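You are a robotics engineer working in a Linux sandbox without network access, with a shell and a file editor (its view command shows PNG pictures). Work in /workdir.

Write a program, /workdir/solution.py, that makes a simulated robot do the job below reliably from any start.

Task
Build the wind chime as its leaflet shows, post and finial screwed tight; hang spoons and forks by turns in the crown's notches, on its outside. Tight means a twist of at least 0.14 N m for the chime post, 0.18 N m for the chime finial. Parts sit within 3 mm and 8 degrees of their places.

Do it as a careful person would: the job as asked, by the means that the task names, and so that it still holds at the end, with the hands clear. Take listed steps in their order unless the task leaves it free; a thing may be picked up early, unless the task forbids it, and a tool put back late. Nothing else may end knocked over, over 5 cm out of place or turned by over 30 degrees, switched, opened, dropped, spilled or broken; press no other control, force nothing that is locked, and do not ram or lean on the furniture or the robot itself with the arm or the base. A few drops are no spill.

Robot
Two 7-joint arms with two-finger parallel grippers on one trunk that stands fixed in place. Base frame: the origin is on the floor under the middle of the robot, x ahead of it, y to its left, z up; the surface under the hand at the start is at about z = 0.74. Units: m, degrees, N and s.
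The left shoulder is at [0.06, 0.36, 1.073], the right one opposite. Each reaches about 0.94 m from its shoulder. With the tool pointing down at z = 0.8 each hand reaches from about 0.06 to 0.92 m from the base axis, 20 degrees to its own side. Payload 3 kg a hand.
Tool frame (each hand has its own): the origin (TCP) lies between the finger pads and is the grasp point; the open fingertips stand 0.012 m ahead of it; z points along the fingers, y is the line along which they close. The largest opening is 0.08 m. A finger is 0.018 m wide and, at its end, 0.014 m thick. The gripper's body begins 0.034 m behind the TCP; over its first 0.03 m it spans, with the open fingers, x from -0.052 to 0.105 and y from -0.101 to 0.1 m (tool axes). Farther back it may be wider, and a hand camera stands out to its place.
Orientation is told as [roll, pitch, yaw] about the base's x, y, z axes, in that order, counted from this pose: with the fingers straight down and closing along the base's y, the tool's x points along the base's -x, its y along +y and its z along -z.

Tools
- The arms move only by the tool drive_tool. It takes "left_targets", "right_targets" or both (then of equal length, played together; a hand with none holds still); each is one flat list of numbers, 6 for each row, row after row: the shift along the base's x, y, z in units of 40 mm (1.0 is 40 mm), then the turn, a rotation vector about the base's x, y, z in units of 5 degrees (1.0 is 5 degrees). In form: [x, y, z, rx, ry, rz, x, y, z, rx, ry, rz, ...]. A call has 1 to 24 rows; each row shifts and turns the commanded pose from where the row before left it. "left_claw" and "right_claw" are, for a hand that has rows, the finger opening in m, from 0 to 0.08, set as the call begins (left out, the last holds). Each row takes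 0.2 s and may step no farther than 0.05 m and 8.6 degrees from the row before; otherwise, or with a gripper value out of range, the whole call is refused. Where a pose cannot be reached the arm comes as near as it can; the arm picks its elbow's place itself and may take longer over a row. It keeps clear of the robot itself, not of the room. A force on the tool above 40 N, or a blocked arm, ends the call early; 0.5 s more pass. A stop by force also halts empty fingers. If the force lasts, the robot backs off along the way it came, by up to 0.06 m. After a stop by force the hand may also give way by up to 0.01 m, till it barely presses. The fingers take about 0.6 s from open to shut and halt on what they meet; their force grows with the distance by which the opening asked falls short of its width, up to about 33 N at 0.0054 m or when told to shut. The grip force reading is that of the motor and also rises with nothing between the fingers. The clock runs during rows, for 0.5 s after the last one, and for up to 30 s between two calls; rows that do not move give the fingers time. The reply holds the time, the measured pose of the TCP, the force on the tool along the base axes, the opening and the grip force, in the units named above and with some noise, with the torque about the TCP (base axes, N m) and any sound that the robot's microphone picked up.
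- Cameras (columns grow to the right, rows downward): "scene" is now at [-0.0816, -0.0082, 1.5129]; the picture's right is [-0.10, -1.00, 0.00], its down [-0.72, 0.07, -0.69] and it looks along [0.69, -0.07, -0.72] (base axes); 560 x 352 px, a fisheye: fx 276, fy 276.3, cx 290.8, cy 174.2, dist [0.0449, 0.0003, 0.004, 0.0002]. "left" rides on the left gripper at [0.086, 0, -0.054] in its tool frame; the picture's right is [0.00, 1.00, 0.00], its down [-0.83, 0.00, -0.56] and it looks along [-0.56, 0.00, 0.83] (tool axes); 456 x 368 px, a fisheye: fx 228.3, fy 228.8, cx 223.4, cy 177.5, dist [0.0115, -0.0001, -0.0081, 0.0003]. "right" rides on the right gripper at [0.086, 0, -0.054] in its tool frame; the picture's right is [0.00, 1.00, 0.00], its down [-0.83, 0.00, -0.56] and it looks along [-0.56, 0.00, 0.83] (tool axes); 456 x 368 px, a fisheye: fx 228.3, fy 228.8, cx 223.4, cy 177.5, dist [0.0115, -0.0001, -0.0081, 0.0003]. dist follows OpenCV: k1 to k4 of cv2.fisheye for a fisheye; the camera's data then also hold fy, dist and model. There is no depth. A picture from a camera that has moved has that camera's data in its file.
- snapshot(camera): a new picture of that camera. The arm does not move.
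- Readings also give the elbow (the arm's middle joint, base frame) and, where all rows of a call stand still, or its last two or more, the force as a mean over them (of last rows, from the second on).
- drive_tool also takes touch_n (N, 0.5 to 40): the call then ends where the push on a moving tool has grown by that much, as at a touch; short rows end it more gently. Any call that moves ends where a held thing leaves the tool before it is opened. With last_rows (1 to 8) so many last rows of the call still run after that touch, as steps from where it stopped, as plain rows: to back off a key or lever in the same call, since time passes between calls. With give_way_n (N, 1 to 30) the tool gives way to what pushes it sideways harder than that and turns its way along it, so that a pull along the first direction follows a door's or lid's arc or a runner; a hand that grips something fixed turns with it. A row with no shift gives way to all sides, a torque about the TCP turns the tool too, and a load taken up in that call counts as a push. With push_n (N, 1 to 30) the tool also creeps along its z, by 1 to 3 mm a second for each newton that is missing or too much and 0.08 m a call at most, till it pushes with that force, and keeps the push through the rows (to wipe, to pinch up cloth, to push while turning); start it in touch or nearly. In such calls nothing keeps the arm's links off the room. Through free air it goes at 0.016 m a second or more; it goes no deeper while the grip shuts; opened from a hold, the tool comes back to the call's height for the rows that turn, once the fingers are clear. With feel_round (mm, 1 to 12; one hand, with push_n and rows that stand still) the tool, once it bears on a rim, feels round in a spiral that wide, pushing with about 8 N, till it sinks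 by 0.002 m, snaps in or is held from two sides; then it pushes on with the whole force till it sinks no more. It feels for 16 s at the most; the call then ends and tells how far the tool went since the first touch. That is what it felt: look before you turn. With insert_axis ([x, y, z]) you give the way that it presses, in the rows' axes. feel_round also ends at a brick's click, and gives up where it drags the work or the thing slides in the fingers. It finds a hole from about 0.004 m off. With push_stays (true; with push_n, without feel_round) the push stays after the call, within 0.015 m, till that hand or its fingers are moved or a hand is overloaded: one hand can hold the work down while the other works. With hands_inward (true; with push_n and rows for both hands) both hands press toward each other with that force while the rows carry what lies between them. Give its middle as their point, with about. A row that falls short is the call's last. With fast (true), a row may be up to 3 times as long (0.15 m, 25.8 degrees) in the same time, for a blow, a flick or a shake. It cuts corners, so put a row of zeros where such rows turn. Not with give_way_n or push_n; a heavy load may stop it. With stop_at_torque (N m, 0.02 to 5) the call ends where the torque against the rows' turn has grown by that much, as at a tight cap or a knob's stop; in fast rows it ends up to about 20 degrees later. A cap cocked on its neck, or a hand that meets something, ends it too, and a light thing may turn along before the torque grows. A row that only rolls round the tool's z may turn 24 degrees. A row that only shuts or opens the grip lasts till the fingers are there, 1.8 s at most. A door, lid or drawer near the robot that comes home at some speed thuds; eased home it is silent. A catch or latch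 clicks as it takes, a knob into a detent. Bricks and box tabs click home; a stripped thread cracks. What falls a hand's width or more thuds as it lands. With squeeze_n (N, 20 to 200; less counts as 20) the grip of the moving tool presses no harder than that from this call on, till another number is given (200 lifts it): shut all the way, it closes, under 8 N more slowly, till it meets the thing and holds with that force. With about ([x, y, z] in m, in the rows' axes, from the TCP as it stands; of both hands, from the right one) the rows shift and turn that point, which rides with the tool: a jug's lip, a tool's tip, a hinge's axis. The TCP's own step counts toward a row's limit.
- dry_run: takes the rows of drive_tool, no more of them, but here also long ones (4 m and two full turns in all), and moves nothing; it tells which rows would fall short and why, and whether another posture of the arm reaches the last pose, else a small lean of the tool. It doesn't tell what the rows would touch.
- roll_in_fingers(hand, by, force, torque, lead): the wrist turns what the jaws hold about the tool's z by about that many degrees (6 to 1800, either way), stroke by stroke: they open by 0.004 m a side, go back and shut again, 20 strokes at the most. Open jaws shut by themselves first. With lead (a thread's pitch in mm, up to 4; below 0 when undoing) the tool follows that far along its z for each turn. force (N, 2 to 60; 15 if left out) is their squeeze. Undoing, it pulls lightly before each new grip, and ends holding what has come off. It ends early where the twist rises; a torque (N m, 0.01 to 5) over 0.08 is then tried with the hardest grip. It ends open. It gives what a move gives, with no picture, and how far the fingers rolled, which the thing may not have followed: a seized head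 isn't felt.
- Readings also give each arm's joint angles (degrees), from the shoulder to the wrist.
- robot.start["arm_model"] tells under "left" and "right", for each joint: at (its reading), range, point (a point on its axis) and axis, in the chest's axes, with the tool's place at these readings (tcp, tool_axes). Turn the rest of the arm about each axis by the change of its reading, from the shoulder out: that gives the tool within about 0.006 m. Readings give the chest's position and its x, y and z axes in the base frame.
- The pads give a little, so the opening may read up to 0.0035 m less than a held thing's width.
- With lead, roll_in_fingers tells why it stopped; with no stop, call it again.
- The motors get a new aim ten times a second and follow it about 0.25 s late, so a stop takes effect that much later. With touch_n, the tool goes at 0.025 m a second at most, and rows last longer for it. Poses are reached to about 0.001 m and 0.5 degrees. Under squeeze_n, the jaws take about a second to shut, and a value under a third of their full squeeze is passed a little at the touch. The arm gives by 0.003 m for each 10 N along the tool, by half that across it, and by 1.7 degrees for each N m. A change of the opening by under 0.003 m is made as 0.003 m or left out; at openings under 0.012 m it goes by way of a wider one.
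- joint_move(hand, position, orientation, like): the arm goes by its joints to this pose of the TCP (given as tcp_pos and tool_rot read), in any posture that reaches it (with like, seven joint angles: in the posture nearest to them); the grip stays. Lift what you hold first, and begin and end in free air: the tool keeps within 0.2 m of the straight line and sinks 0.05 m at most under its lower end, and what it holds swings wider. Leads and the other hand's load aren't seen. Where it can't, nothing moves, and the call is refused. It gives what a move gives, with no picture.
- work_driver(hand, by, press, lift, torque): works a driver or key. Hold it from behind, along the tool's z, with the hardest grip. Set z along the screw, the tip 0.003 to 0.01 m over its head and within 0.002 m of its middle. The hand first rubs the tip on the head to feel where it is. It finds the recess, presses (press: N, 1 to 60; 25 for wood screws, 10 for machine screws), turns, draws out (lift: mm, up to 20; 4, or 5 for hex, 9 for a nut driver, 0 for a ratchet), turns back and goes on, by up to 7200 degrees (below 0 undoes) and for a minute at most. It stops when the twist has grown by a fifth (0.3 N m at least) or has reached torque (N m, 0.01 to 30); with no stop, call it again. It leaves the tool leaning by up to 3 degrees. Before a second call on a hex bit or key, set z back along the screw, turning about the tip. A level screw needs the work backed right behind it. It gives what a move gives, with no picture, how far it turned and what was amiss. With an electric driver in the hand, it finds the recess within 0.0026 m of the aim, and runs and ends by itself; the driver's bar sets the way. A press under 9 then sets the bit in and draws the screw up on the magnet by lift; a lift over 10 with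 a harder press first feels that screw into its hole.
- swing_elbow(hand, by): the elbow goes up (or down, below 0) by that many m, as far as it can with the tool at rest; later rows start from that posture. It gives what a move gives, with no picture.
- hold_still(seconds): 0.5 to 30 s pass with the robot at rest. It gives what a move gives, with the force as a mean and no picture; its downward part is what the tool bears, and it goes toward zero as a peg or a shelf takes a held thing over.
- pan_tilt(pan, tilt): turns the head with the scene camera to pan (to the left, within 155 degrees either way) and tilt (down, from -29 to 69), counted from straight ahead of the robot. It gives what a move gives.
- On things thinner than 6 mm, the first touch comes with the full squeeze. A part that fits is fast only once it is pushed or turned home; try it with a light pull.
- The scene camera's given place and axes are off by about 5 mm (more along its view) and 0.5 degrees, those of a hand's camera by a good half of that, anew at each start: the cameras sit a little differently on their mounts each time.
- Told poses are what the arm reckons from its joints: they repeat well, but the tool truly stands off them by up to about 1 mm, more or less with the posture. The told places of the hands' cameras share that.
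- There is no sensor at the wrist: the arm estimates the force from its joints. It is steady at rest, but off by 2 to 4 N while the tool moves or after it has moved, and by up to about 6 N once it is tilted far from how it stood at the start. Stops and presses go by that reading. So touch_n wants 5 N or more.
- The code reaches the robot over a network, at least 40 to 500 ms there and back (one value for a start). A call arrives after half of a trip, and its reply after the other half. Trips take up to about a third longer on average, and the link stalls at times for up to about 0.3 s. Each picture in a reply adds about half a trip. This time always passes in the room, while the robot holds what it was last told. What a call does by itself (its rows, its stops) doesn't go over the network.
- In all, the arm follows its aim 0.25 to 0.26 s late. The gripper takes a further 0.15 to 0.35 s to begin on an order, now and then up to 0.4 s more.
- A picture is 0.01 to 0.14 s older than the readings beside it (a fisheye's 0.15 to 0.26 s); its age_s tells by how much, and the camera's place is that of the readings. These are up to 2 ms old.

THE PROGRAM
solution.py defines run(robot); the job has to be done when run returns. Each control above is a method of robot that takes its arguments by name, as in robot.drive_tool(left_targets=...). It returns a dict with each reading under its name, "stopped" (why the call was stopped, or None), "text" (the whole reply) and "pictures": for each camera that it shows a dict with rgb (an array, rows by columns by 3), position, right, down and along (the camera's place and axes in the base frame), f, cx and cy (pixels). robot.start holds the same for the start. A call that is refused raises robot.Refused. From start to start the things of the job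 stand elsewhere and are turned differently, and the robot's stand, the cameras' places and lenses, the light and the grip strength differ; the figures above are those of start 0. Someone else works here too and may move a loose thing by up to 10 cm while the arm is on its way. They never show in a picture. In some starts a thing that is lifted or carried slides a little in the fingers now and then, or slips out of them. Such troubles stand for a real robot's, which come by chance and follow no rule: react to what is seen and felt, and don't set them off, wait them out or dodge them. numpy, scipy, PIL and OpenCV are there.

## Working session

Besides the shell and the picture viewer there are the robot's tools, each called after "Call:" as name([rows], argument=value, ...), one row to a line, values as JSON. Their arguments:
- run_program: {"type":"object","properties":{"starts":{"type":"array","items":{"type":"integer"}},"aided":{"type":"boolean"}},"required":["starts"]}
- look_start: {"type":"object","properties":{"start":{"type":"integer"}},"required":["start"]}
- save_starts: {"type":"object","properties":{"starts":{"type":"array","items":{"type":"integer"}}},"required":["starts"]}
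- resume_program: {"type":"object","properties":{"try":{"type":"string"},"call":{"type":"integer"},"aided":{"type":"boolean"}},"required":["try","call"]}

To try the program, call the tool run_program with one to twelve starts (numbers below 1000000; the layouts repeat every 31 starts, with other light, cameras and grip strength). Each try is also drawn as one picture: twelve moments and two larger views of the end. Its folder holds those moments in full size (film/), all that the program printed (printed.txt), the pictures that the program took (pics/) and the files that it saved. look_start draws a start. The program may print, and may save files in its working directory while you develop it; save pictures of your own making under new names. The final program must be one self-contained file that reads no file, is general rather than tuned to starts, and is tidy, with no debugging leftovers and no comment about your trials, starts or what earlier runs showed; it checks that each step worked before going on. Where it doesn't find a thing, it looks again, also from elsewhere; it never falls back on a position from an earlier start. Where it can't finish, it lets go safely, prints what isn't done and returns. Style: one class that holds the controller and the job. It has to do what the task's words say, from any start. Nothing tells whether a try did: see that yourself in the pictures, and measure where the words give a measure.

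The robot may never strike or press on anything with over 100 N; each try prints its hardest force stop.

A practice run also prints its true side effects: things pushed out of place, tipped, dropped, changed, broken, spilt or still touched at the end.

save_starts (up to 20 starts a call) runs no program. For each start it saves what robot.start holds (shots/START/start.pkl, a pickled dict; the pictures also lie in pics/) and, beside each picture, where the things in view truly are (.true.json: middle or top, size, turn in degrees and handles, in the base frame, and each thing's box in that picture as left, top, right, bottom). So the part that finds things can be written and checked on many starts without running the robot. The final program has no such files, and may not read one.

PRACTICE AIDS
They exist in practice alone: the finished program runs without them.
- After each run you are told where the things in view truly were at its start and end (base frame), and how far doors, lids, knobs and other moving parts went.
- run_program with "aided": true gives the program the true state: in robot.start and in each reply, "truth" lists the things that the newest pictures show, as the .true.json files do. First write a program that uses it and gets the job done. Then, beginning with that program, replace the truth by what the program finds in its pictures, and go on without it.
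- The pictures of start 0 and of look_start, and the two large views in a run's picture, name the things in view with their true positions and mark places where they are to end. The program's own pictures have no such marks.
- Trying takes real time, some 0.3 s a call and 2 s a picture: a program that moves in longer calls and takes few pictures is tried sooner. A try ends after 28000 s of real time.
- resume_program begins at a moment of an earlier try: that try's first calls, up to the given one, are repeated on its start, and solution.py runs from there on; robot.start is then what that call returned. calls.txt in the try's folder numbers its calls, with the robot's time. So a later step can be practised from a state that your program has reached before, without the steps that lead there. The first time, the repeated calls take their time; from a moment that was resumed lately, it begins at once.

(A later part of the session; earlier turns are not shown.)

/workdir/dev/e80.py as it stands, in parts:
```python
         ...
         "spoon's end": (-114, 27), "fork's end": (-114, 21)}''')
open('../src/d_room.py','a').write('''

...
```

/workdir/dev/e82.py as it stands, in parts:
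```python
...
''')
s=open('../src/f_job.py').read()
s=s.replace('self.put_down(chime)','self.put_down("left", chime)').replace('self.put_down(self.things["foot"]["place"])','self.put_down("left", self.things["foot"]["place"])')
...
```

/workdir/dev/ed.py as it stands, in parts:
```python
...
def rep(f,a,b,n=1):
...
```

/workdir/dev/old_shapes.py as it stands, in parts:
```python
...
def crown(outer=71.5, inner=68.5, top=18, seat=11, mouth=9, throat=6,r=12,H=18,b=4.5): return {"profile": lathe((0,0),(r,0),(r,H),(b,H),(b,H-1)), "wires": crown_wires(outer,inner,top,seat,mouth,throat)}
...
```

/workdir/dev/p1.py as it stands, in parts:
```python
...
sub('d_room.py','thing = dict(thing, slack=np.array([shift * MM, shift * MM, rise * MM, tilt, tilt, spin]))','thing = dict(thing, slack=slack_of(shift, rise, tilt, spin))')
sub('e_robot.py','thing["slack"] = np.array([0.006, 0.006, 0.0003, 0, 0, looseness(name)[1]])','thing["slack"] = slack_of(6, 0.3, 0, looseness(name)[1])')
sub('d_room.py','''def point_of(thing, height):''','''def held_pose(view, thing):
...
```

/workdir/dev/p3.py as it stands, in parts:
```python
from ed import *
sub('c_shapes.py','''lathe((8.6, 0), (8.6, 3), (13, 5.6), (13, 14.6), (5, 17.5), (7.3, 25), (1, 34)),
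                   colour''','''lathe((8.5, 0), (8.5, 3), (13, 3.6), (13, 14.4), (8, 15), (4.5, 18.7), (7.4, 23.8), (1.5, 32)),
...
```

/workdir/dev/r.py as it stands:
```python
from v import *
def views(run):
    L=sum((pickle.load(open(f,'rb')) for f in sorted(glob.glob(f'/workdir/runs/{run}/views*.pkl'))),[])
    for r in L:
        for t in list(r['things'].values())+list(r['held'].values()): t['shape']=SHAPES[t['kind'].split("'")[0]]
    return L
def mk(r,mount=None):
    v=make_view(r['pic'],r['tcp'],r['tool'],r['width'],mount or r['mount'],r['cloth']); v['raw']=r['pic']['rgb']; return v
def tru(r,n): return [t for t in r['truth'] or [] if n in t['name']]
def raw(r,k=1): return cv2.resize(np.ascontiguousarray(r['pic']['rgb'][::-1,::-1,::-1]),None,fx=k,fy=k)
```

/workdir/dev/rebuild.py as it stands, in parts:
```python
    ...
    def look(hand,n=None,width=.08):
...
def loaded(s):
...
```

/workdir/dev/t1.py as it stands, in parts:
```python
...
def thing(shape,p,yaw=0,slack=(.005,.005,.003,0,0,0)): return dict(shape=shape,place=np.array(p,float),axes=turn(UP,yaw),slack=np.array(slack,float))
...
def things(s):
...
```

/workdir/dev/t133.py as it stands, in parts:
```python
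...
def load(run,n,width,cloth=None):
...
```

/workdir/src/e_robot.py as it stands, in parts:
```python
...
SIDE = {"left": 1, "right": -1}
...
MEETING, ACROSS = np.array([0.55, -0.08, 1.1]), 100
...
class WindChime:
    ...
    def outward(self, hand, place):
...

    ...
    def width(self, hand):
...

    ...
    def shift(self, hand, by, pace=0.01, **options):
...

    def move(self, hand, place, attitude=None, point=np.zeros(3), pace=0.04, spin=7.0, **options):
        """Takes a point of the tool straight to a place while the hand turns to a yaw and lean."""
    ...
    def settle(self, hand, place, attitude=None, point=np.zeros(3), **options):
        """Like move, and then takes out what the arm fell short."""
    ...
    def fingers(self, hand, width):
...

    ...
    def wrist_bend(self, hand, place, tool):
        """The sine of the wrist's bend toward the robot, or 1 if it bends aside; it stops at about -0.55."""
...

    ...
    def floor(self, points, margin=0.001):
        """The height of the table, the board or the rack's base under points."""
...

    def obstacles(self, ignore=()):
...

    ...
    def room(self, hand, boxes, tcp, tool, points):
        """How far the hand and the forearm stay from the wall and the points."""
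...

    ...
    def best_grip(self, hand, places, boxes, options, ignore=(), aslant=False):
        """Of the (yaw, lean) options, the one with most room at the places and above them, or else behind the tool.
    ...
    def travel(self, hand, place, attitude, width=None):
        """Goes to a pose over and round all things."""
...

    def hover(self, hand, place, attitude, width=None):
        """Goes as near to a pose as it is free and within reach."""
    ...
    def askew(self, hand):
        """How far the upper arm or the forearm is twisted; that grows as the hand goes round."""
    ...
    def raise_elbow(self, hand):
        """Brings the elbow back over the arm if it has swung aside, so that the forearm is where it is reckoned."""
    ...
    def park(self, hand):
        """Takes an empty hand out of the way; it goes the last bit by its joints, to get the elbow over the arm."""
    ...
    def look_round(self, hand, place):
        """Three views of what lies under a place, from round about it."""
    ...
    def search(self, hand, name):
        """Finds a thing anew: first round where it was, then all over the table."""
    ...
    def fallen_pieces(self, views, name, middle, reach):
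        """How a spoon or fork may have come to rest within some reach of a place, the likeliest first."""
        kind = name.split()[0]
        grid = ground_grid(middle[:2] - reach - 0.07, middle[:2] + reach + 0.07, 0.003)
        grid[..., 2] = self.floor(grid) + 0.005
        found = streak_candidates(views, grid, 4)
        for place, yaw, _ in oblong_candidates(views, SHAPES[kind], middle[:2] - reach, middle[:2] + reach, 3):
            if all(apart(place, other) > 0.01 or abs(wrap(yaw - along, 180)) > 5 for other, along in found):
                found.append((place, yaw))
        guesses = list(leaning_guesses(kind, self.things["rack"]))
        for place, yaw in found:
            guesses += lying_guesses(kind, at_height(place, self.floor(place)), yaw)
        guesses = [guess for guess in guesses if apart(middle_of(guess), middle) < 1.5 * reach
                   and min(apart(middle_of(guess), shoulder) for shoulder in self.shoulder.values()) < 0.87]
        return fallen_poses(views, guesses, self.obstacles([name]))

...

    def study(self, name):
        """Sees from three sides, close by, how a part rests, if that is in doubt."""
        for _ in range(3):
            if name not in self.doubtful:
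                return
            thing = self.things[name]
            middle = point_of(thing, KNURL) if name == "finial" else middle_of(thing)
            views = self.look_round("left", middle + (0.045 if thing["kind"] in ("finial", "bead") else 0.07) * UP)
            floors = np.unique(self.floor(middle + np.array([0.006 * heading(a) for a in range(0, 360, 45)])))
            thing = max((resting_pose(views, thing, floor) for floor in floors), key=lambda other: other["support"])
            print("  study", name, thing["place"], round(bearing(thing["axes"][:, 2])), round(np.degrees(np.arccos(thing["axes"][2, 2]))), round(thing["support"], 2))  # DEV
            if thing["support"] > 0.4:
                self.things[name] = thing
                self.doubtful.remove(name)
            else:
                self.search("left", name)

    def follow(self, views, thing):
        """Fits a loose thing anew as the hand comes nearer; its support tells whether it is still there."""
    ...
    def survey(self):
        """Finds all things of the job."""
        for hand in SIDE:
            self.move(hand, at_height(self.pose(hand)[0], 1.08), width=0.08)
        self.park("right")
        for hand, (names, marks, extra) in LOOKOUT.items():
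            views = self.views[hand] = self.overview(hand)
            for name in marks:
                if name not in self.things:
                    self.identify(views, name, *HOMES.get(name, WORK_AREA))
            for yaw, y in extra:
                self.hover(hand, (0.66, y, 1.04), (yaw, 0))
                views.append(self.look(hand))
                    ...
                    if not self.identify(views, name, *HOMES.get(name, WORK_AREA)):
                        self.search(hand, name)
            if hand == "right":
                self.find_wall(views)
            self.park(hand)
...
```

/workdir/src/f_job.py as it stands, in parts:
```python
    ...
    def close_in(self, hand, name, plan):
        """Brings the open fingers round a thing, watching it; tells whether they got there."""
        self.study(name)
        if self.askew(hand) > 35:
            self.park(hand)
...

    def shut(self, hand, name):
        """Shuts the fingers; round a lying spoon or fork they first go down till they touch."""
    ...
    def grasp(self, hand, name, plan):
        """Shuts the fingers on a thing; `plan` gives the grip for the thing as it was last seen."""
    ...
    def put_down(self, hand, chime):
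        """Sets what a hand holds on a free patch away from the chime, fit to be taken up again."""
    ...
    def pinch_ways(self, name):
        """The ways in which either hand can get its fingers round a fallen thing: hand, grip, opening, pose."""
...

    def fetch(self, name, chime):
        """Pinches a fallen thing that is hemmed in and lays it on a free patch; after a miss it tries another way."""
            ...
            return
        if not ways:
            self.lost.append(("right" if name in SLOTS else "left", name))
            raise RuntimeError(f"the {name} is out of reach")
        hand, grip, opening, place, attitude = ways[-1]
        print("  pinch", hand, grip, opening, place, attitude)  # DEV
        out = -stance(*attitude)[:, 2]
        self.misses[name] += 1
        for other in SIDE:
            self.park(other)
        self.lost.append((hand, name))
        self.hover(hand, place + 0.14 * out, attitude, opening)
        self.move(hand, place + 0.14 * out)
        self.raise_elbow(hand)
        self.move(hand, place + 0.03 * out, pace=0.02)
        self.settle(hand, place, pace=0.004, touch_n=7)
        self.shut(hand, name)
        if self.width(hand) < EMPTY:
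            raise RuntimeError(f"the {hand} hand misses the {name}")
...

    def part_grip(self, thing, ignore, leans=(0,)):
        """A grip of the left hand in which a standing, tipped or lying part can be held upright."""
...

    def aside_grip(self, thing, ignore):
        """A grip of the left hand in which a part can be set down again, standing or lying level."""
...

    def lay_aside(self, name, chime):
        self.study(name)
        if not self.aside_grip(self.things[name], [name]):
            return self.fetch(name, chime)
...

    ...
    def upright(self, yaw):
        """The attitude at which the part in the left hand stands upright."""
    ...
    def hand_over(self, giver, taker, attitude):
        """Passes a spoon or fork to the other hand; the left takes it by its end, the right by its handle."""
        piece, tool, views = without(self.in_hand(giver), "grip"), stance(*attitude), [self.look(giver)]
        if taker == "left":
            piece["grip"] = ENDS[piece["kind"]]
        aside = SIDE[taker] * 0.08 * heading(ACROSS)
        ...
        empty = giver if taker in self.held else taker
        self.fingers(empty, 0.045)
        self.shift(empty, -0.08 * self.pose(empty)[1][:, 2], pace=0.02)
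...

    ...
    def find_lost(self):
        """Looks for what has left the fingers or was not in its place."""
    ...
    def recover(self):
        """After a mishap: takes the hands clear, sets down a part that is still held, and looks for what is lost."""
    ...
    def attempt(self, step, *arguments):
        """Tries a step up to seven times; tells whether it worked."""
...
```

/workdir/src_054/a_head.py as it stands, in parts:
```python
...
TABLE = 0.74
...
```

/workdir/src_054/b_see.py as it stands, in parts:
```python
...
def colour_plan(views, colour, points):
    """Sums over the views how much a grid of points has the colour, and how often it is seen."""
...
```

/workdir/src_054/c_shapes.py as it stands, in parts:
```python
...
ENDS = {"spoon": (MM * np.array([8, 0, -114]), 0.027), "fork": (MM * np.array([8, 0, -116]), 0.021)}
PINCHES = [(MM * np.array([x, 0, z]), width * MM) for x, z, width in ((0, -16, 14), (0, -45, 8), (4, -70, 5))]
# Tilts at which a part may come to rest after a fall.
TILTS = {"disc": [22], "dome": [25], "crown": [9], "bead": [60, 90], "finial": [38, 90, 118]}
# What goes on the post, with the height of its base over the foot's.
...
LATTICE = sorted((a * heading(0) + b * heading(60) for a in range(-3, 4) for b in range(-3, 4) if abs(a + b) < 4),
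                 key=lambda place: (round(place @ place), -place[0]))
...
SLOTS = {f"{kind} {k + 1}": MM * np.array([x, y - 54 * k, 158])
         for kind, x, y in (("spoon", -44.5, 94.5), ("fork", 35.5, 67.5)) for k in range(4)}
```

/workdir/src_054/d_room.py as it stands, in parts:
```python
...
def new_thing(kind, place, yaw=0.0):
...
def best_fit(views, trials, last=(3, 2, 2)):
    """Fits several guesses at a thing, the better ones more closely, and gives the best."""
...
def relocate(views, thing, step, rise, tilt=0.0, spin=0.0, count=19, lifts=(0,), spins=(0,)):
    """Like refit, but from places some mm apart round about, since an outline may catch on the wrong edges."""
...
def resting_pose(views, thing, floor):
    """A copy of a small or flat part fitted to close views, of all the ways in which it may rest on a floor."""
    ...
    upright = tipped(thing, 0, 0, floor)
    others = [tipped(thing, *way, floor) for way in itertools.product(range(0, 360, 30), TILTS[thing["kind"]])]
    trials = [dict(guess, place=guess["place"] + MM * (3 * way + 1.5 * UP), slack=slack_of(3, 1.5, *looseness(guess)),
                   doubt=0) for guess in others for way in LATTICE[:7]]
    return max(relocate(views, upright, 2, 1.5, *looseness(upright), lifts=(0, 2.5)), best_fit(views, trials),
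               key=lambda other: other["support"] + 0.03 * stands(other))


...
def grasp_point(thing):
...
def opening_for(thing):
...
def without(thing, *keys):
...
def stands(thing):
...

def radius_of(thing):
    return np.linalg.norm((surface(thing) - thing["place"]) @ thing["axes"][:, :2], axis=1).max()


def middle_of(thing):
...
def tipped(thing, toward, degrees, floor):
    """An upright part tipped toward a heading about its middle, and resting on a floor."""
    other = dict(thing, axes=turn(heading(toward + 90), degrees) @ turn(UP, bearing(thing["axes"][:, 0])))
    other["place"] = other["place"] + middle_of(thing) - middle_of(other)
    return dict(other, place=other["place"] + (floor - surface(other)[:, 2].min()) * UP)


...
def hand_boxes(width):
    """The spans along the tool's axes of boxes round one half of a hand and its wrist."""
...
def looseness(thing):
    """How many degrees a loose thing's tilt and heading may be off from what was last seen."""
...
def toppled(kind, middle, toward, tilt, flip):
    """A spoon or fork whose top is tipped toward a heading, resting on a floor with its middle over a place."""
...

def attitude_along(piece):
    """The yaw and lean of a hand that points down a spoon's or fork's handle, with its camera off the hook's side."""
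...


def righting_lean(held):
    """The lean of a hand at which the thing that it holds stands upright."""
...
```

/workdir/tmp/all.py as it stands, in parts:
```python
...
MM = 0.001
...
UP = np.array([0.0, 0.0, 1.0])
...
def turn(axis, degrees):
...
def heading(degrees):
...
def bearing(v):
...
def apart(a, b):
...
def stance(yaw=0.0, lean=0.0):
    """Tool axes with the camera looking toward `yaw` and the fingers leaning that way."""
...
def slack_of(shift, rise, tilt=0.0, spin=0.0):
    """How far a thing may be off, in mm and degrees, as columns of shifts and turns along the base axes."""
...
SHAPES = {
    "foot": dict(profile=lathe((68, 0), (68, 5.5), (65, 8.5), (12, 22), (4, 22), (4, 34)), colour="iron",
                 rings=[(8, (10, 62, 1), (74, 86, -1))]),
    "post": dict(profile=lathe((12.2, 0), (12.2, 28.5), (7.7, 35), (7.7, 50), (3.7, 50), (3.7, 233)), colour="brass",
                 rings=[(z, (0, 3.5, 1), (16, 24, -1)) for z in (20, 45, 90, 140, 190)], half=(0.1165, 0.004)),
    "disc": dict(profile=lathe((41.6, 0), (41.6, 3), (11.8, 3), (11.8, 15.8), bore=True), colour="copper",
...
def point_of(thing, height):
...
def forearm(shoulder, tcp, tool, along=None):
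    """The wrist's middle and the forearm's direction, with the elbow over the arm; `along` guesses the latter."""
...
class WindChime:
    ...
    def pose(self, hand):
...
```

```bash
cd /workdir/dev; cat > e90.py <<'EOF'
from ed import *
rep('c_shapes.py','''TILTS = {"disc": [22], "dome": [25], "crown": [9], "bead": [60, 90], "finial": [38, 90, 118]}''',
'''TILTS = {"disc": [22], "dome": [25, 132, 178], "crown": [9, 167, 176], "bead": [60, 90], "finial": [38, 90, 118]}''')
rep('d_room.py','''    others = [tipped(thing, *way, floor) for way in itertools.product(range(0, 360, 30), TILTS[thing["kind"]])]
    trials = [dict(guess, place=guess["place"] + MM * (3 * way + 1.5 * UP), slack=slack_of(3, 1.5, *looseness(guess)),
                   doubt=0) for guess in others for way in LATTICE[:7]]
    return max(relocate(views, upright, 2, 1.5, *looseness(upright), lifts=(0, 2.5)), best_fit(views, trials),
               key=lambda other: other["support"] + 0.03 * stands(other))
''','''    fits = [relocate(views, upright, 2, 1.5, *looseness(upright), lifts=(0, 2.5))]
    for tilt in TILTS[thing["kind"]]:
        fits.append(best_fit(views, [
            dict(guess, place=guess["place"] + MM * (3 * way + 1.5 * UP), slack=slack_of(3, 1.5, *looseness(guess)),
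                 doubt=0) for guess in (tipped(thing, toward, tilt, floor) for toward in range(0, 360, 30))
            for way in LATTICE[:7]]))
    if thing["kind"] != "bead":
        fits = [relocate(views, rough, 1.5, 1.5, *looseness(rough), 7, (0, -2, 2)) for rough in fits]
    return max(fits, key=lambda other: other["support"] + 0.03 * (stands(other) - overturned(other)))
''')
rep('d_room.py','''def radius_of(thing):''','''def overturned(thing):
    return int(thing["kind"] in ("crown", "dome") and thing["axes"][2, 2] < -0.5)


def radius_of(thing):''')
rep('d_room.py','''    other = dict(thing, axes=turn(heading(toward + 90), degrees) @ turn(UP, bearing(thing["axes"][:, 0])))
''','''    yaw = bearing(thing["axes"][:, 0])
    yaw = yaw if degrees < 135 else 2 * toward + 180 - yaw  # upside down, it keeps its outline
    other = dict(thing, axes=turn(heading(toward + 90), degrees) @ turn(UP, yaw))
''')
rep('d_room.py','''def attitude_along(piece):''','''def rim_grips(thing):
    """Grips on the rim of an overturned crown or dome, the most level first, each with the hand's yaw."""
    for side in sorted(map(heading, range(0, 360, 45)), key=lambda way: abs(thing["axes"][2] @ way)):
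        grip = (0.07 * side, 0.0025) if thing["kind"] == "crown" else (-0.005 * UP, 0.059)
        yield grip, bearing(thing["axes"] @ side) + 90


def attitude_along(piece):''')
rep('e_robot.py','''    def study(self, name):''','''    def study(self, name, hand="left"):''')
rep('e_robot.py','''self.look_round("left", middle + (0.045''','''self.look_round(hand, middle + (0.045''')
rep('e_robot.py','''                self.search("left", name)

    def follow''','''                self.search(hand, name)

    def follow''')
rep('e_robot.py','''for shoulder in self.shoulder.values()) < 0.87]''','''for shoulder in self.shoulder.values()) < 0.89]''')
rep('f_job.py','''        self.study(name)
        if self.askew(hand) > 35:''','''        self.study(name, hand)
        if self.askew(hand) > 35:''')
rep('f_job.py','''    def fetch(self, name, chime):''','''    def reach_for(self, hand, name, place, attitude, opening):
        """Comes along the fingers to a fallen thing and shuts them; the thing counts as lost meanwhile."""
        out = -stance(*attitude)[:, 2]
        for other in SIDE:
            self.park(other)
        self.lost.append((hand, name))
        self.hover(hand, place + 0.14 * out, attitude, opening)
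        self.move(hand, place + 0.14 * out, width=opening)
        self.raise_elbow(hand)
        self.move(hand, place + 0.03 * out, pace=0.02)
        self.settle(hand, place, pace=0.004, touch_n=7)
        self.shut(hand, name)

    def rake(self, name):
        """Draws a spoon or fork nearer under the tips of the shut fingers; tells whether they got to it."""
        piece = self.things[name]
        for grip, hand in itertools.product([ENDS[piece["kind"]], *PINCHES], SIDE):
            place = grasp_point(dict(piece, grip=grip)) + 0.017 * UP
            yaw = self.outward(hand, place)
            way, options = -0.05 * heading(yaw), [(yaw - 180 * SIDE[hand], lean) for lean in (-34, -40, -46)]
            found = self.best_grip(hand, [place, place + way], hand_boxes(0), options, [name], True)
            if found:
                print("  rake", hand, grip, place, found)  # DEV
                self.reach_for(hand, name, place + found[1], found[0], 0)
                self.shift(hand, -0.0015 * UP)
                self.shift(hand, way, pace=0.004)
                self.things[name] = dict(piece, place=piece["place"] + way / 2, laid=True)
                self.shift(hand, 0.04 * UP)
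                self.park(hand)
                self.find_lost()
                return True
        return False

    def fetch(self, name, chime):''')
rep('f_job.py','''        if not ways:
            self.lost.append(("right" if name in SLOTS else "left", name))
''','''        if not ways:
            if name in SLOTS and self.rake(name):
                return
            self.lost.append(("right" if name in SLOTS else "left", name))
''')
rep('f_job.py','''        out = -stance(*attitude)[:, 2]
        self.misses[name] += 1
        for other in SIDE:
            self.park(other)
        self.lost.append((hand, name))
        self.hover(hand, place + 0.14 * out, attitude, opening)
        self.move(hand, place + 0.14 * out)
        self.raise_elbow(hand)
        self.move(hand, place + 0.03 * out, pace=0.02)
        self.settle(hand, place, pace=0.004, touch_n=7)
        self.shut(hand, name)
''','''        self.misses[name] += 1
        self.reach_for(hand, name, place, attitude, opening)
''')
rep('f_job.py','''    def lay_aside(self, name, chime):
        self.study(name)
''','''    def turn_over(self, name, chime):
        """Lifts an overturned part by its rim with the right hand; the left takes its hub and sets it down upright."""
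        def plan(thing):
            for grip, yaw in rim_grips(thing) if overturned(thing) else ():
                thing["grip"] = grip
                options = [(yaw + 180 * k, lean) for k in range(-2, 3) for lean in (0, 12, -12)]
                way = self.best_grip("right", [grasp_point(thing)], hand_boxes(opening_for(thing)), options, [name])
                if way:
                    return way
            return None

        self.park("left")
        self.grasp("right", name, plan)
        self.shift("right", 0.03 * UP, pace=0.004)
        slant = righting_lean(self.held["right"])
        lean = (abs(slant) - 22) / 2
        self.travel("right", MEETING + 0.05 * UP, (ACROSS, lean) if slant > 0 else (ACROSS - 180, -lean))
        self.hand_over("right", "left", (ACROSS - 180, lean))
        self.park("right")
        self.put_down("left", chime)

    def lay_aside(self, name, chime):
        self.study(name)
        if overturned(self.things[name]):
            return self.turn_over(name, chime)
''')
rep('f_job.py','''        """Passes a spoon or fork to the other hand; the left takes it by its end, the right by its handle."""''','''        """Passes a thing to the other hand; the left takes a spoon or fork by its end, the right by its handle."""''')
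rep('f_job.py','''        if taker == "left":
            piece["grip"]''','''        if taker == "left" and piece["kind"] in ENDS:
            piece["grip"]''')
rep('f_job.py','''        self.fingers(empty, 0.045)''','''        self.fingers(empty, min(self.width(empty) + 0.03, 0.08))''')
EOF
python e90.py; cat > t141.py <<'EOF'
from rebuild import *
import time
c=loaded(122); V=[c.look('left',n) for n in (404,406,408)]
g=new_thing('crown',(.708,-.032,.748),29)
for f in (.74,.748):
    t0=time.time(); t=resting_pose(V,g,f); print(t['place'],t['axes'][:,2],t['support'],time.time()-t0)
c.things['crown']=t
for grip,yaw in rim_grips(t):
    t['grip']=grip; print(grasp_point(t),round(yaw),c.best_grip("right", [grasp_point(t)], hand_boxes(opening_for(t)), [(yaw + 180 * k, lean) for k in range(-2, 3) for lean in (0, 12, -12)], ['crown']))
t=without(t,'grip'); print(c.part_grip(t,['crown'],(0,8,16,24,28)), c.aside_grip(t,['crown']))
c=loaded(118); V=[c.look('right',n) for n in (1055,1058,1061)]
for k in (1,2,3): c.racked.discard('spoon %d'%k); del c.things['spoon %d'%k]
c.things['spoon 4']=toppled('spoon',np.array([.874,-.039,.74]),0,90,0)
P=c.fallen_pieces(V,'spoon 4',np.array([.874,-.039,.74]),.04); p=c.things['spoon 4']=P[0]; print(middle_of(p),p['axes'],p['merit'])
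print(len(list(c.pinch_ways('spoon 4'))))
def rf(*a): print(a); raise KeyError
c.reach_for=rf
try: print(c.rake('spoon 4'))
except KeyError: pass
EOF
python t141.py
```

```text
[ 0.7093 -0.0331  0.7707] [-0.0913  0.2218 -0.9708] 0.582763286889552 9.103864669799805
[ 0.7086 -0.0309  0.7617] [-0.008  -0.1517  0.9884] 0.33309382741585647 9.870383262634277
[ 0.6421 -0.0091  0.7645] 252 None
[ 0.775  -0.0527  0.7589] 72 ((np.float64(71.8376839182469), 0), array([0.    , 0.    , 0.0026]))
[ 0.646  -0.0619  0.7565] -64 None
[0.7711 0.0001 0.767 ] 116 None
[0.6771 0.031  0.771 ] 207 None
[ 0.74   -0.0927  0.7525] 27 None
[0.7306 0.0348 0.772 ] 161 ((np.float64(-18.50340830596548), 0), array([0., 0., 0.]))
[ 0.6866 -0.0965  0.7515] -19 None
((np.float64(3.881142047901843), 0), array([0., 0., 0.])) ((np.float64(-11.069004670142636), 0), array([0., 0., 0.]))
[ 0.8747 -0.0395  0.7408] [[-0.0203  0.9996  0.0194]
 [-0.1156 -0.0217  0.9931]
 [ 0.9931  0.0179  0.116 ]] 1.1636333
0
False
```

```bash
cd /workdir/dev; cat > e91.py <<'EOF'
from ed import *
rep('c_shapes.py','"crown": [9, 167, 176], "bead": [60, 90], "finial": [38, 90, 118]}','"crown": [9, 165, 171, 177], "bead": [60, 90], "finial": [38, 90, 118]}')
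rep('e_robot.py','''            floors = np.unique(self.floor(middle + np.array([0.006 * heading(a) for a in range(0, 360, 45)])))
''','''            under = middle + 0.46 * radius_of(thing) * np.array([heading(a) for a in range(0, 360, 45)])
            floors = np.unique(self.floor(under))
''')
EOF
python e91.py; cat > t142.py <<'EOF'
from rebuild import *
import kin
c=loaded(118)
A=Rotation.from_matrix([[-0.0203,0.9996,0.0194],[-0.1156,-0.0217,0.9931],[0.9931,0.0179,0.116]]).as_matrix()
p=dict(new_thing('spoon',np.array([.8747,-.0395,.7408])+.068*A[:,2]),axes=A,fallen=True)
pts=c.obstacles()
for grip in [ENDS['spoon'],*PINCHES]:
  place=grasp_point(dict(p,grip=grip))+.017*UP
  for hand in SIDE:
    yaw=c.outward(hand,place)
    print(hand,place.round(3),round(apart(place,c.shoulder[hand]),3),[(l,round(np.linalg.norm(forearm(c.shoulder[hand],place,stance(yaw-180*SIDE[hand],l))[0]-c.shoulder[hand]),3),round(c.wrist_bend(hand,place,stance(yaw-180*SIDE[hand],l)),2),round(c.room(hand,hand_boxes(0),place,stance(yaw-180*SIDE[hand],l),pts),3)) for l in (-40,-46,-55,-62)])
print([n for n in dir(kin) if not n.startswith('_')][:30])
EOF
python t142.py | sed 's/np.float64//g'
```

```text
left [ 0.874 -0.086  0.76 ] 0.928 [(-40, (0.757), (0.37), (-0.056)), (-46, (0.755), (0.24), (-0.057)), (-55, (0.756), (0.04), (-0.056)), (-62, (0.762), (-0.12), 0.0)]
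right [ 0.874 -0.086  0.76 ] 0.859 [(-40, (0.691), (0.09), (-0.047)), (-46, (0.689), (-0.05), 0.0), (-55, (0.692), (-0.25), (-0.016)), (-62, (0.699), (-0.37), 0.0)]
left [0.876 0.012 0.764] 0.887 [(-40, (0.717), (0.28), (-0.04)), (-46, (0.714), (0.12), (-0.022)), (-55, (0.717), (-0.06), 0.0), (-62, (0.723), (-0.13), 0.0)]
right [0.876 0.012 0.764] 0.897 [(-40, (0.726), (0.37), (-0.059)), (-46, (0.724), (0.23), (-0.06)), (-55, (0.726), (0.03), (-0.058)), (-62, (0.732), (-0.13), 0.0)]
left [ 0.875 -0.017  0.76 ] 0.898 [(-40, (0.729), (0.36), (-0.037)), (-46, (0.726), (0.23), (-0.034)), (-55, (0.728), (0.03), (-0.051)), (-62, (0.735), (-0.13), 0.0)]
right [ 0.875 -0.017  0.76 ] 0.885 [(-40, (0.716), (0.26), (-0.054)), (-46, (0.713), (0.1), (-0.057)), (-55, (0.716), (-0.08), (-0.029)), (-62, (0.723), (-0.14), 0.0)]
left [ 0.875 -0.042  0.762] 0.908 [(-40, (0.738), (0.37), (-0.053)), (-46, (0.736), (0.24), (-0.04)), (-55, (0.738), (0.03), (-0.056)), (-62, (0.744), (-0.12), 0.0)]
right [ 0.875 -0.042  0.762] 0.875 [(-40, (0.706), (0.18), (-0.054)), (-46, (0.704), (0.03), (-0.054)), (-55, (0.706), (-0.16), (-0.02)), (-62, (0.713), (-0.27), 0.0)]
['Arm', 'Rot', 'aim', 'cv2', 'np', 'skew']
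```

```bash
cd /workdir/dev; cat > t143.py <<'EOF'
exec(open('t142.py').read().split('pts=')[0])
pts=c.obstacles(); hand='right'
for z in (-.128,-.114):
  place=p['place']+A@(.008,0,z)+.017*UP; yaw=c.outward(hand,place)
  for a in range(0,71,10):
    print(z,a,[(l,round(np.linalg.norm(forearm(c.shoulder[hand],place,stance(yaw+180+a,l))[0]-c.shoulder[hand]),3),round(c.wrist_bend(hand,place,stance(yaw+180+a,l)),2),round(c.room(hand,hand_boxes(0),place,stance(yaw+180+a,l),pts),3)) for l in (-28,-37,-46)])
print(c.things['rack']['place'],bearing(c.things['rack']['axes'][:,0]))
EOF
python t143.py | sed 's/np.float64//g; s/[()]//g'
```

```text
-0.128 0 [-28, 0.701, 0.4, -0.051, -37, 0.689, 0.15, -0.05, -46, 0.685, -0.07, 0.0]
-0.128 10 [-28, 0.702, 0.41, -0.042, -37, 0.69, 0.17, -0.049, -46, 0.685, -0.06, -0.031]
-0.128 20 [-28, 0.705, 0.45, -0.026, -37, 0.693, 0.21, -0.033, -46, 0.687, -0.01, -0.019]
-0.128 30 [-28, 0.71, 0.5, -0.01, -37, 0.698, 1.0, -0.006, -46, 0.691, 1.0, 0.0]
-0.128 40 [-28, 0.717, 1.0, 0.005, -37, 0.706, 1.0, 0.0, -46, 0.699, 1.0, 0.0]
-0.128 50 [-28, 0.726, 1.0, 0.006, -37, 0.718, 1.0, -0.006, -46, 0.712, 1.0, -0.014]
-0.128 60 [-28, 0.738, 1.0, 0.01, -37, 0.732, 1.0, -0.009, -46, 0.728, 1.0, -0.027]
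-0.128 70 [-28, 0.751, 1.0, 0.019, -37, 0.749, 1.0, 0.002, -46, 0.748, 1.0, -0.012]
-0.114 0 [-28, 0.705, 0.43, -0.057, -37, 0.693, 0.17, -0.056, -46, 0.689, -0.05, 0.0]
-0.114 10 [-28, 0.706, 0.44, -0.044, -37, 0.694, 0.19, -0.047, -46, 0.689, -0.04, -0.045]
-0.114 20 [-28, 0.709, 0.47, -0.03, -37, 0.697, 0.23, -0.038, -46, 0.691, 0.01, -0.027]
-0.114 30 [-28, 0.714, 0.53, -0.015, -37, 0.702, 1.0, -0.012, -46, 0.695, 1.0, 0.0]
-0.114 40 [-28, 0.721, 1.0, -0.003, -37, 0.71, 1.0, 0.0, -46, 0.703, 1.0, 0.0]
-0.114 50 [-28, 0.731, 1.0, 0.015, -37, 0.722, 1.0, -0.002, -46, 0.716, 1.0, -0.009]
-0.114 60 [-28, 0.742, 1.0, 0.019, -37, 0.736, 1.0, -0.001, -46, 0.732, 1.0, -0.021]
-0.114 70 [-28, 0.756, 1.0, 0.027, -37, 0.753, 1.0, 0.009, -46, 0.752, 1.0, -0.008]
[ 0.701  -0.3579  0.7398] -0.9404542954027354
```

```bash
cd /workdir/dev; cat > e92.py <<'EOF'
from ed import *
s=open('/workdir/src/f_job.py').read(); o=open('/workdir/src_054/f_job.py').read()
a,b=s.index('    def reach_for('),s.index('    def part_grip(')
s=s[:a]+o[o.index('    def fetch('):o.index('    def part_grip(')]+s[b:]
open('/workdir/src/f_job.py','w').write(s)
rep('e_robot.py','< 0.89]','< 0.87]')
EOF
python e92.py; cat > x8.py <<'EOF'
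def _script(c):
    c.__dict__.update(_pk.load(open('/workdir/tmp/st122.pkl', 'rb')))
    for t in c.things.values(): t['shape'] = SHAPES[t['kind']]
    c.things['crown'] = new_thing('crown', (.65, -.1, .748))
    c.things['finial'] = new_thing('finial', (.7, .45, .74))
    c.lost.append(('left', 'crown'))
    c.recover()
    c.attempt(c.stack_part, 'crown')
    c.park('left')
EOF
cd ..; diff -r src src_054 | grep -c '^[<>]'; dev/build.sh dev dev/x8.py; cat dev/lg.sh
```

```text
71
2418 solution.py
#!/bin/bash
# lg.sh run from_pattern to_pattern [tail]
grep -v 'stops so far\|joints allow\|hardest press' /workdir/runs/$1/log.txt | sed -e 's/drive //' -e 's/, / /g' -e 's/the commanded pose.*//' -e 's/the force on the tool changed by as much as was asked/TOUCH/' -e 's/^ *//' -e 's/\[ */[/g' -e 's/  */ /g' | awk -v a="$2" -v b="$3" '$0~a{f=1} f{print; if($0~b && n++>=0) exit}' | tail -${4:-200} | cut -c1-${5:-150}
```

Call:
resume_program(try="054_start122", call=371)

```text
start 122: the program ran to its end; ended at 2684 s after 728 calls; force stops 0; side effects: none; picture: runs/056_start122/film.png
truly, at the start (base frame, m): chime foot middle [0.831, -0.165, 0.757], turned 163.0 degrees; clapper disc middle [0.64, 0.145, 0.756], turned -90.0 degrees; copper tube middle [0.775, 0.165, 0.783], turned -90.0 degrees; chime bead middle [0.648, 0.27, 0.75], turned 180.0 degrees; copper crown middle [0.8, 0.04, 0.757], turned -90.0 degrees; chime bead middle [0.597, 0.001, 0.758], turned 74.0 degrees; chime dome middle [0.67, 0.015, 0.761], turned -90.0 degrees; chime spoon middle [0.768, -0.311, 0.831], turned -112.0 degrees; chime fork middle [0.832, -0.367, 0.831], turned -112.0 degrees; chime spoon middle [0.748, -0.361, 0.831], turned -112.0 degrees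; chime fork middle [0.811, -0.417, 0.831], turned -112.0 degrees; chime spoon middle [0.727, -0.411, 0.831], turned -112.0 degrees; chime fork middle [0.79, -0.467, 0.831], turned -112.0 degrees; chime spoon middle [0.706, -0.461, 0.831], turned -112.0 degrees; chime fork middle [0.77, -0.517, 0.831], turned -112.0 degrees; chime post middle [0.845, 0.165, 0.864], turned -90.0 degrees
truly, at the end (base frame, m): chime foot middle [0.604, -0.14, 0.757], turned 158.0 degrees; clapper disc middle [0.603, -0.14, 0.82], turned 175.0 degrees; copper tube middle [0.604, -0.14, 0.863], turned -169.0 degrees; chime bead middle [0.648, 0.27, 0.75], turned 180.0 degrees; copper crown middle [0.604, -0.139, 0.927], turned 25.0 degrees; chime bead middle [0.603, -0.14, 0.908], turned 74.0 degrees; chime dome middle [0.67, 0.015, 0.761], turned -90.0 degrees; chime spoon middle [0.765, -0.312, 0.831], turned -112.0 degrees; chime fork middle [0.829, -0.368, 0.831], turned -112.0 degrees; chime spoon middle [0.745, -0.362, 0.831], turned -112.0 degrees; chime fork middle [0.809, -0.418, 0.831], turned -112.0 degrees; chime spoon middle [0.725, -0.412, 0.831], turned -112.0 degrees; chime fork middle [0.789, -0.468, 0.831], turned -112.0 degrees; chime spoon middle [0.705, -0.462, 0.831], turned -112.0 degrees; chime fork middle [0.769, -0.518, 0.831], turned -112.0 degrees; chime post middle [0.604, -0.14, 0.878], turned -112.0 degrees
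Trouble: the crown could not be grasped
Trouble: the crown could not be grasped

END cpu 672
```

```bash
cd /workdir; grep -v '^      \.\|view \|cand\|>>' runs/056_start122/log.txt | sed 's/np.float64//g; s/  */ /g' | cut -c1-110 | awk 'NR<=45 || /Trouble|turn_over|hand_over|passed|put_down|study crown \[/' | head -90
```

```text
#0 recover
 #0 back_off left
 #0 back_off right
 #0 park left
 #0 park right
 #0 find_lost
 #0 search left crown
 #5 park left
#17 stack_part crown
 #17 thread crown 0.255 0.06
 #17 take_part crown 0.255
 #17 make_room crown . [0.6045, -0.1384, 0.7404]
 #17 study crown
 #17 look_round left [0.7109, -0.0326, 0.8304]
 study crown [ 0.7087 -0.0308 0.7524] -85 9 0.33
 #25 search left crown
 #30 park left
 #42 look_round left [0.7053, -0.0292, 0.8267]
 study crown [ 0.7079 -0.0306 0.7529] -61 10 0.36
 #50 search left crown
 #55 park left
 #67 look_round left [0.7251, -0.0385, 0.8264]
 study crown [ 0.721 -0.0379 0.7521] -62 10 0.27
 #77 search left crown
 #82 park left
 #94 grasp left crown .
 #94 close_in left crown .
 #94 study crown left
 #94 look_round left [0.7116, -0.0328, 0.8289]
 study crown [ 0.7079 -0.0314 0.7525] -59 8 0.32
 #102 search left crown
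 #107 park left
 #119 look_round left [0.7252, -0.0386, 0.8254]
 study crown [ 0.7227 -0.0351 0.7515] -60 9 0.27
 #129 search left crown
 #134 park left
 #146 look_round left [0.7108, -0.0332, 0.8299]
 study crown [ 0.7091 -0.0298 0.7525] -88 10 0.32
 #154 search left crown
 #159 park left
 close crown [ 0.7102 -0.0331 0.751 ] [-0.028 -0.014 0.999] 0.29
 #175 search left crown
 #180 park left
 #192 close_in left crown .
 #192 study crown left
 study crown [ 0.7092 -0.0337 0.7699] 116 165 0.43
 study crown [ 0.7227 -0.0392 0.7518] -61 10 0.27
 study crown [ 0.7092 -0.0337 0.7698] 115 165 0.44
Trouble: the crown could not be grasped
 study crown [ 0.7053 -0.0291 0.755 ] -63 11 0.33
 study crown [ 0.7147 -0.0374 0.7525] -91 10 0.28
 study crown [ 0.7077 -0.03 0.7532] -74 11 0.38
 study crown [ 0.7082 -0.0312 0.7524] -62 9 0.32
 study crown [ 0.7094 -0.0296 0.7512] -87 10 0.33
 study crown [ 0.7079 -0.0313 0.7527] -55 9 0.32
 study crown [ 0.7093 -0.0337 0.7698] 116 165 0.44
 study crown [ 0.7081 -0.0312 0.7521] -63 9 0.32
 study crown [ 0.708 -0.0316 0.7526] -61 8 0.32
 study crown [ 0.7083 -0.0295 0.7549] -60 10 0.32
Trouble: the crown could not be grasped
 study crown [ 0.7082 -0.0317 0.7522] -60 8 0.33
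 study crown [ 0.7092 -0.0336 0.7701] 116 165 0.4
 study crown [ 0.7094 -0.0336 0.7695] 116 166 0.44
 #628 turn_over crown [0.6045, -0.1384, 0.7404]
 #646 hand_over right left (-80,73.48)
 passed [ 0.6 2.6 -2.1] [ 1.3 -3. -1.2] 0.67
 #664 put_down left [0.6045, -0.1384, 0.7404]
```

```bash
cd /workdir/dev; cat > t144.py <<'EOF'
from r import *
import time
L=views('056_start122'); S=[r for r in L if r['stage'].endswith('look_round left')]
tri=[S[i:i+3] for i in range(0,len(S),3)]; print(len(tri))
pickle.dump(tri,open('/workdir/tmp/crown_tri.pkl','wb'))
ref=None
for T3 in tri[:6]:
    V=[mk(r) for r in T3]; g=T3[0]['things']['crown']
    if ref is None:
        from rebuild import loaded
        c=loaded(122); ref=resting_pose([c.look('left',n) for n in (404,406,408)],new_thing('crown',(.708,-.032,.748),29),.74)
    t=relocate(V,ref,1,1,2,2,7)
    print(g['place'],round(bearing(g['axes'][:,0])%45),'true',t['place'],round(bearing(t['axes'][:,0])%45),round(t['support'],2), [round(f['support'],2) for f in (resting_pose(V,g,.74),)], [T3[0]['tcp'][2]])
EOF
python t144.py
```

```text
22
[ 0.711  -0.0326  0.7514] 18 true [ 0.7092 -0.0338  0.7706] 26 0.48 [0.33] [np.float64(0.8307)]
[ 0.7053 -0.0286  0.7477] 30 true [ 0.7093 -0.0339  0.7705] 26 0.51 [0.36] [np.float64(0.8266)]
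[ 0.7251 -0.0378  0.7474] 26 true [ 0.7092 -0.0338  0.7709] 26 0.48 [0.27] [np.float64(0.8273)]
[ 0.7116 -0.0329  0.7499] 18 true [ 0.7092 -0.0339  0.7708] 26 0.51 [0.32] [np.float64(0.8291)]
[ 0.7253 -0.0379  0.7465] 26 true [ 0.7092 -0.0338  0.7706] 26 0.47 [0.27] [np.float64(0.8249)]
[ 0.711  -0.0331  0.7509] 19 true [ 0.7093 -0.0339  0.7707] 26 0.51 [0.32] [np.float64(0.8295)]
```

```bash
cd /workdir/dev; cat > t145.py <<'EOF'
from r import *
import time
tri=pickle.load(open('/workdir/tmp/crown_tri.pkl','rb'))
def polished(views, thing):
    for _ in range(6):
        trials = [dict(thing, place=thing["place"] + MM * (2.5 * way + lift * UP), slack=slack_of(2, 2, 4, 4), doubt=0,
                       axes=turn(np.cross(UP, lean) + 1e-9*UP, 4*lean.any()) @ thing["axes"])
                  for way, lean in [*zip(LATTICE[:7], [LATTICE[0]]*7), *zip([LATTICE[0]]*6, LATTICE[1:7])] for lift in (0, -3, 3)]
        before, thing = thing, best_fit(views, trials)
        if thing["support"] < before["support"] + 0.005:
            break
    return thing
def flipped(t): return dict(t,place=point_of(t,.014),axes=t['axes']*(1,-1,-1),support=0)
for T3 in tri[int(sys.argv[1]):20:3]:
    V=[mk(r) for r in T3]; g=T3[0]['things']['crown']; t0=time.time()
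    TILTS['crown']=[9]
    u=polished(V,resting_pose(V,g,.748)); f=polished(V,flipped(u))
    print(g['place'],'up',u['place'],round(u['support'],2),'inv',f['place'],round(f['support'],2),round(time.time()-t0))
EOF
(python t145.py 0 > ../tmp/o0 & python t145.py 1 > ../tmp/o1; wait); cat ../tmp/o0 ../tmp/o1; grep -n "^def turn" -A5 ../src/a_head.py
```

```text
[ 0.711  -0.0326  0.7514] up [ 0.7098 -0.0304  0.7544] 0.34 inv [ 0.7088 -0.031   0.7685] 0.31 10
[ 0.7116 -0.0329  0.7499] up [ 0.7107 -0.0333  0.7526] 0.32 inv [ 0.709  -0.0317  0.7694] 0.3 8
[ 0.7047 -0.0278  0.748 ] up [ 0.7082 -0.0309  0.7573] 0.45 inv [ 0.7095 -0.0341  0.7708] 0.51 12
[ 0.7042 -0.0271  0.7492] up [ 0.7082 -0.0308  0.7572] 0.43 inv [ 0.7095 -0.0339  0.7708] 0.49 12
[ 0.7117 -0.0325  0.7502] up [ 0.7102 -0.0315  0.7624] 0.31 inv [ 0.7121 -0.033   0.776 ] 0.3 7
[ 0.7048 -0.0282  0.7484] up [ 0.7081 -0.0308  0.7573] 0.44 inv [ 0.7094 -0.034   0.7708] 0.51 13
[ 0.7099 -0.0277  0.7477] up [ 0.7082 -0.0298  0.7536] 0.34 inv [ 0.7094 -0.0341  0.7707] 0.51 14
[ 0.7053 -0.0286  0.7477] up [ 0.7081 -0.0308  0.7571] 0.44 inv [ 0.7093 -0.0339  0.7706] 0.52 12
[ 0.7253 -0.0379  0.7465] up [ 0.7193 -0.036   0.761 ] 0.3 inv [ 0.7214 -0.0384  0.7744] 0.28 10
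[ 0.7248 -0.0376  0.7475] up [ 0.7188 -0.0356  0.761 ] 0.3 inv [ 0.721  -0.0381  0.7744] 0.29 10
[ 0.7156 -0.041   0.7479] up [ 0.7167 -0.0374  0.7587] 0.28 inv [ 0.7151 -0.0355  0.7747] 0.3 8
[ 0.7112 -0.0331  0.7506] up [ 0.7098 -0.0304  0.7549] 0.33 inv [ 0.709  -0.0311  0.769 ] 0.31 9
[ 0.7121 -0.0326  0.75  ] up [ 0.7085 -0.0315  0.7628] 0.3 inv [ 0.7093 -0.0339  0.7707] 0.52 10
[ 0.7118 -0.0334  0.7503] up [ 0.7107 -0.0335  0.7527] 0.33 inv [ 0.7088 -0.0316  0.7694] 0.31 7
24:def turn(axis, degrees):
25-    return cv2.Rodrigues(np.asarray(axis, float) * np.radians(degrees))[0]
26-
27-
28-def rotation_vector(matrix):
29-    return Rotation.from_matrix(matrix).as_rotvec(degrees=True)
```

```bash
cd /workdir/dev; sed -n '/^def colour_map/,/^def round_cand/p' ../src/b_see.py | head -60; sed -n 1,16p ../src/a_head.py; python -c "import scipy; print(scipy.__version__)"; cat > t146.py <<'EOF'
from r import *
import time
from scipy import optimize
tri=pickle.load(open('/workdir/tmp/crown_tri.pkl','rb'))
def crown_pose(views, crown, flip):
    ends = 75.8 * np.array([heading(a + 22.5) for a in range(0, 361, 45)])
    skeleton = MM * np.vstack([*np.linspace(0.2 * ends, 0.9 * ends, 6) + 1.5 * UP,
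                               *np.linspace(ends[:-1], ends[1:], 5, endpoint=False) + 2 * UP,
                               *np.linspace(ends[:-1], ends[1:], 4, endpoint=False)[[0,1,3]] + 11 * UP])
    def axes(pose):
        return Rotation.from_euler("zxy", pose[3:].T, degrees=True).as_matrix()
    def cost(poses):
        total, seen = colour_plan(views, "copper", poses[:3].T[:, None] + skeleton @ axes(poses).transpose(0, 2, 1))
        return -total.sum(1) / (seen.sum(1) + 20)
    middle = np.r_[crown["place"][:2], TABLE + 0.015 + 0.014 * flip / 180, 0, flip, 0]
    spans = np.array([0.02, 0.02, 0.017, 30, 20, 20])
    r = optimize.differential_evolution(cost, np.c_[middle - spans, middle + spans], popsize=40, maxiter=60, tol=0, seed=0, polish=False, updating="deferred", vectorized=True)
    t=dict(crown, place=r.x[:3], axes=axes(r.x))
    return r.fun, t, relocate(views, t, 1.5, 1.5, 4, 4, 7, (0, -2, 2))
for T3 in tri[int(sys.argv[1]):20:3]:
    V=[mk(r) for r in T3]; g=T3[0]['things']['crown']; t0=time.time()
    (a,_,u),(b,f0,f)=crown_pose(V,g,0),crown_pose(V,g,180)
    print('up',round(a,2),u['place'],round(u['support'],2),'inv',round(b,2),f0['place'],f['place'],round(f['support'],2),round(time.time()-t0))
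EOF
(python t146.py 0 > ../tmp/o0 & python t146.py 1 > ../tmp/o1; wait); cat ../tmp/o0 ../tmp/o1
```

```text
def colour_map(view, colour):
    """How much each pixel looks like one of the job's materials, from 0 to 1."""
    if colour not in view["colours"]:
        red, green, blue = np.moveaxis(np.log(view["rgb"] + 4) - view["cloth"], -1, 0)
        u, v = red - green, blue - green
        margins = {
            "cloth": [0.11 - np.abs(u), 0.13 - np.abs(v), green + 0.9],
            "wood": [u - 0.14, 0.46 - u, -0.11 - v, v + 0.45, green],
            "teal": [-0.2 - u],
            "copper": [u + 0.33 * v - 0.33],
            "brass": [-0.2 - v - 0.8 * u, -0.25 - v],
            "silver": [u + v - 0.08, 0.36 - u, u + 0.1, green + 0.3],
            "iron": [u + v - 0.08, 0.36 - u, u, 0.05 - green],
        }[colour]
        view["colours"][colour] = np.clip(0.5 + np.min(margins, axis=0) / 0.08, 0, 1).astype(np.float32)
    return view["colours"][colour]


def cloth_colour(view):
    """The logarithm of the green table top's colour, to judge the other colours by."""
    logs = np.log(view["rgb"] + 4).reshape(-1, 3)
    u, v = logs[:, 0] - logs[:, 1], logs[:, 2] - logs[:, 1]
    green = (np.abs(u + 0.02) < 0.18) & (np.abs(v + 0.2) < 0.2) & (u + v < -0.11) & (logs[:, 1] > 3.6)
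    return np.median(logs[green], axis=0) if green.sum() > 500 else np.log([95, 95, 78])


def ground_grid(low, high, step):
    x, y = (np.arange(a, b + step / 2, step) for a, b in zip(low, high))
    return np.stack(np.meshgrid(x, y, [0.0], indexing="ij"), -1)[:, :, 0]


def level_at(grid, levels, points):
    """Interpolates levels that are given on a grid of the table at other points."""
    return ndimage.map_coordinates(levels, np.moveaxis((points[..., :2] - grid[0, 0, :2]) / GRID, -1, 0), order=1)


def colour_plan(views, colour, points):
    """Sums over the views how much a grid of points has the colour, and how often it is seen."""
    seen = [in_sight(view, points).astype(np.float32) for view in views]
    shown = [sample(colour_map(view, colour), project(view, points)) for view in views]
    return np.sum(np.multiply(seen, shown), axis=0), np.sum(seen, axis=0)


def peaks(score, size, count):
    found = np.argwhere((score == ndimage.maximum_filter(score, size)) & (score > 0.12))
    return sorted(map(tuple, found), key=lambda index: -score[index])[:count]


def round_candidates(views, shape, low, high, count):
"""Builds the wind chime of the leaflet and hangs its spoons and forks."""
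import collections
import contextlib
import itertools

import cv2
import numpy as np
from scipy import linalg, ndimage, spatial
from scipy.spatial.transform import Rotation

MM = 0.001
TABLE = 0.74
GRID = 0.004
UP = np.array([0.0, 0.0, 1.0])
FINGERS_DOWN = np.diag([-1.0, 1.0, -1.0])

1.16.1
up -0.79 [ 0.7081 -0.0316  0.7609] 0.36 inv -0.92 [ 0.7091 -0.0341  0.7709] [ 0.7092 -0.0339  0.7707] 0.49 2
up -0.79 [ 0.7088 -0.0327  0.7652] 0.35 inv -0.92 [ 0.7087 -0.0344  0.7707] [ 0.7093 -0.0339  0.7708] 0.51 2
up -0.79 [ 0.709  -0.0327  0.7691] 0.35 inv -0.92 [ 0.7089 -0.0345  0.7708] [ 0.7095 -0.0341  0.7708] 0.51 2
up -0.79 [ 0.7087 -0.0327  0.7615] 0.32 inv -0.92 [ 0.7096 -0.0343  0.7705] [ 0.7095 -0.0339  0.7707] 0.49 3
up -0.79 [ 0.7082 -0.0318  0.7611] 0.36 inv -0.92 [ 0.7095 -0.0337  0.7713] [ 0.7094 -0.034   0.7709] 0.51 2
up -0.79 [ 0.7081 -0.0316  0.7609] 0.35 inv -0.92 [ 0.7096 -0.0335  0.7709] [ 0.7094 -0.034   0.7708] 0.51 2
up -0.79 [ 0.7088 -0.0329  0.7646] 0.34 inv -0.92 [ 0.709  -0.0345  0.7708] [ 0.7094 -0.0341  0.7707] 0.51 2
up -0.79 [ 0.708  -0.0318  0.7611] 0.35 inv -0.91 [ 0.7091 -0.0347  0.7706] [ 0.7093 -0.0339  0.7706] 0.52 2
up -0.79 [ 0.7092 -0.0332  0.7666] 0.33 inv -0.92 [ 0.7094 -0.0339  0.7708] [ 0.7091 -0.0338  0.7707] 0.47 2
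up -0.8 [ 0.7092 -0.0332  0.7664] 0.34 inv -0.92 [ 0.7103 -0.0331  0.7703] [ 0.7095 -0.0338  0.7708] 0.48 2
up -0.8 [ 0.709  -0.0329  0.7661] 0.36 inv -0.91 [ 0.7092 -0.0337  0.7713] [ 0.7094 -0.034   0.7708] 0.51 2
up -0.78 [ 0.7087 -0.0327  0.7651] 0.33 inv -0.91 [ 0.709  -0.0345  0.7706] [ 0.7093 -0.034   0.7707] 0.49 2
up -0.8 [ 0.7082 -0.0317  0.7608] 0.36 inv -0.92 [ 0.7096 -0.0338  0.7708] [ 0.7093 -0.0339  0.7707] 0.52 2
up -0.8 [ 0.7089 -0.0331  0.7649] 0.35 inv -0.92 [ 0.7094 -0.0345  0.7701] [ 0.7093 -0.034   0.7707] 0.54 2
```

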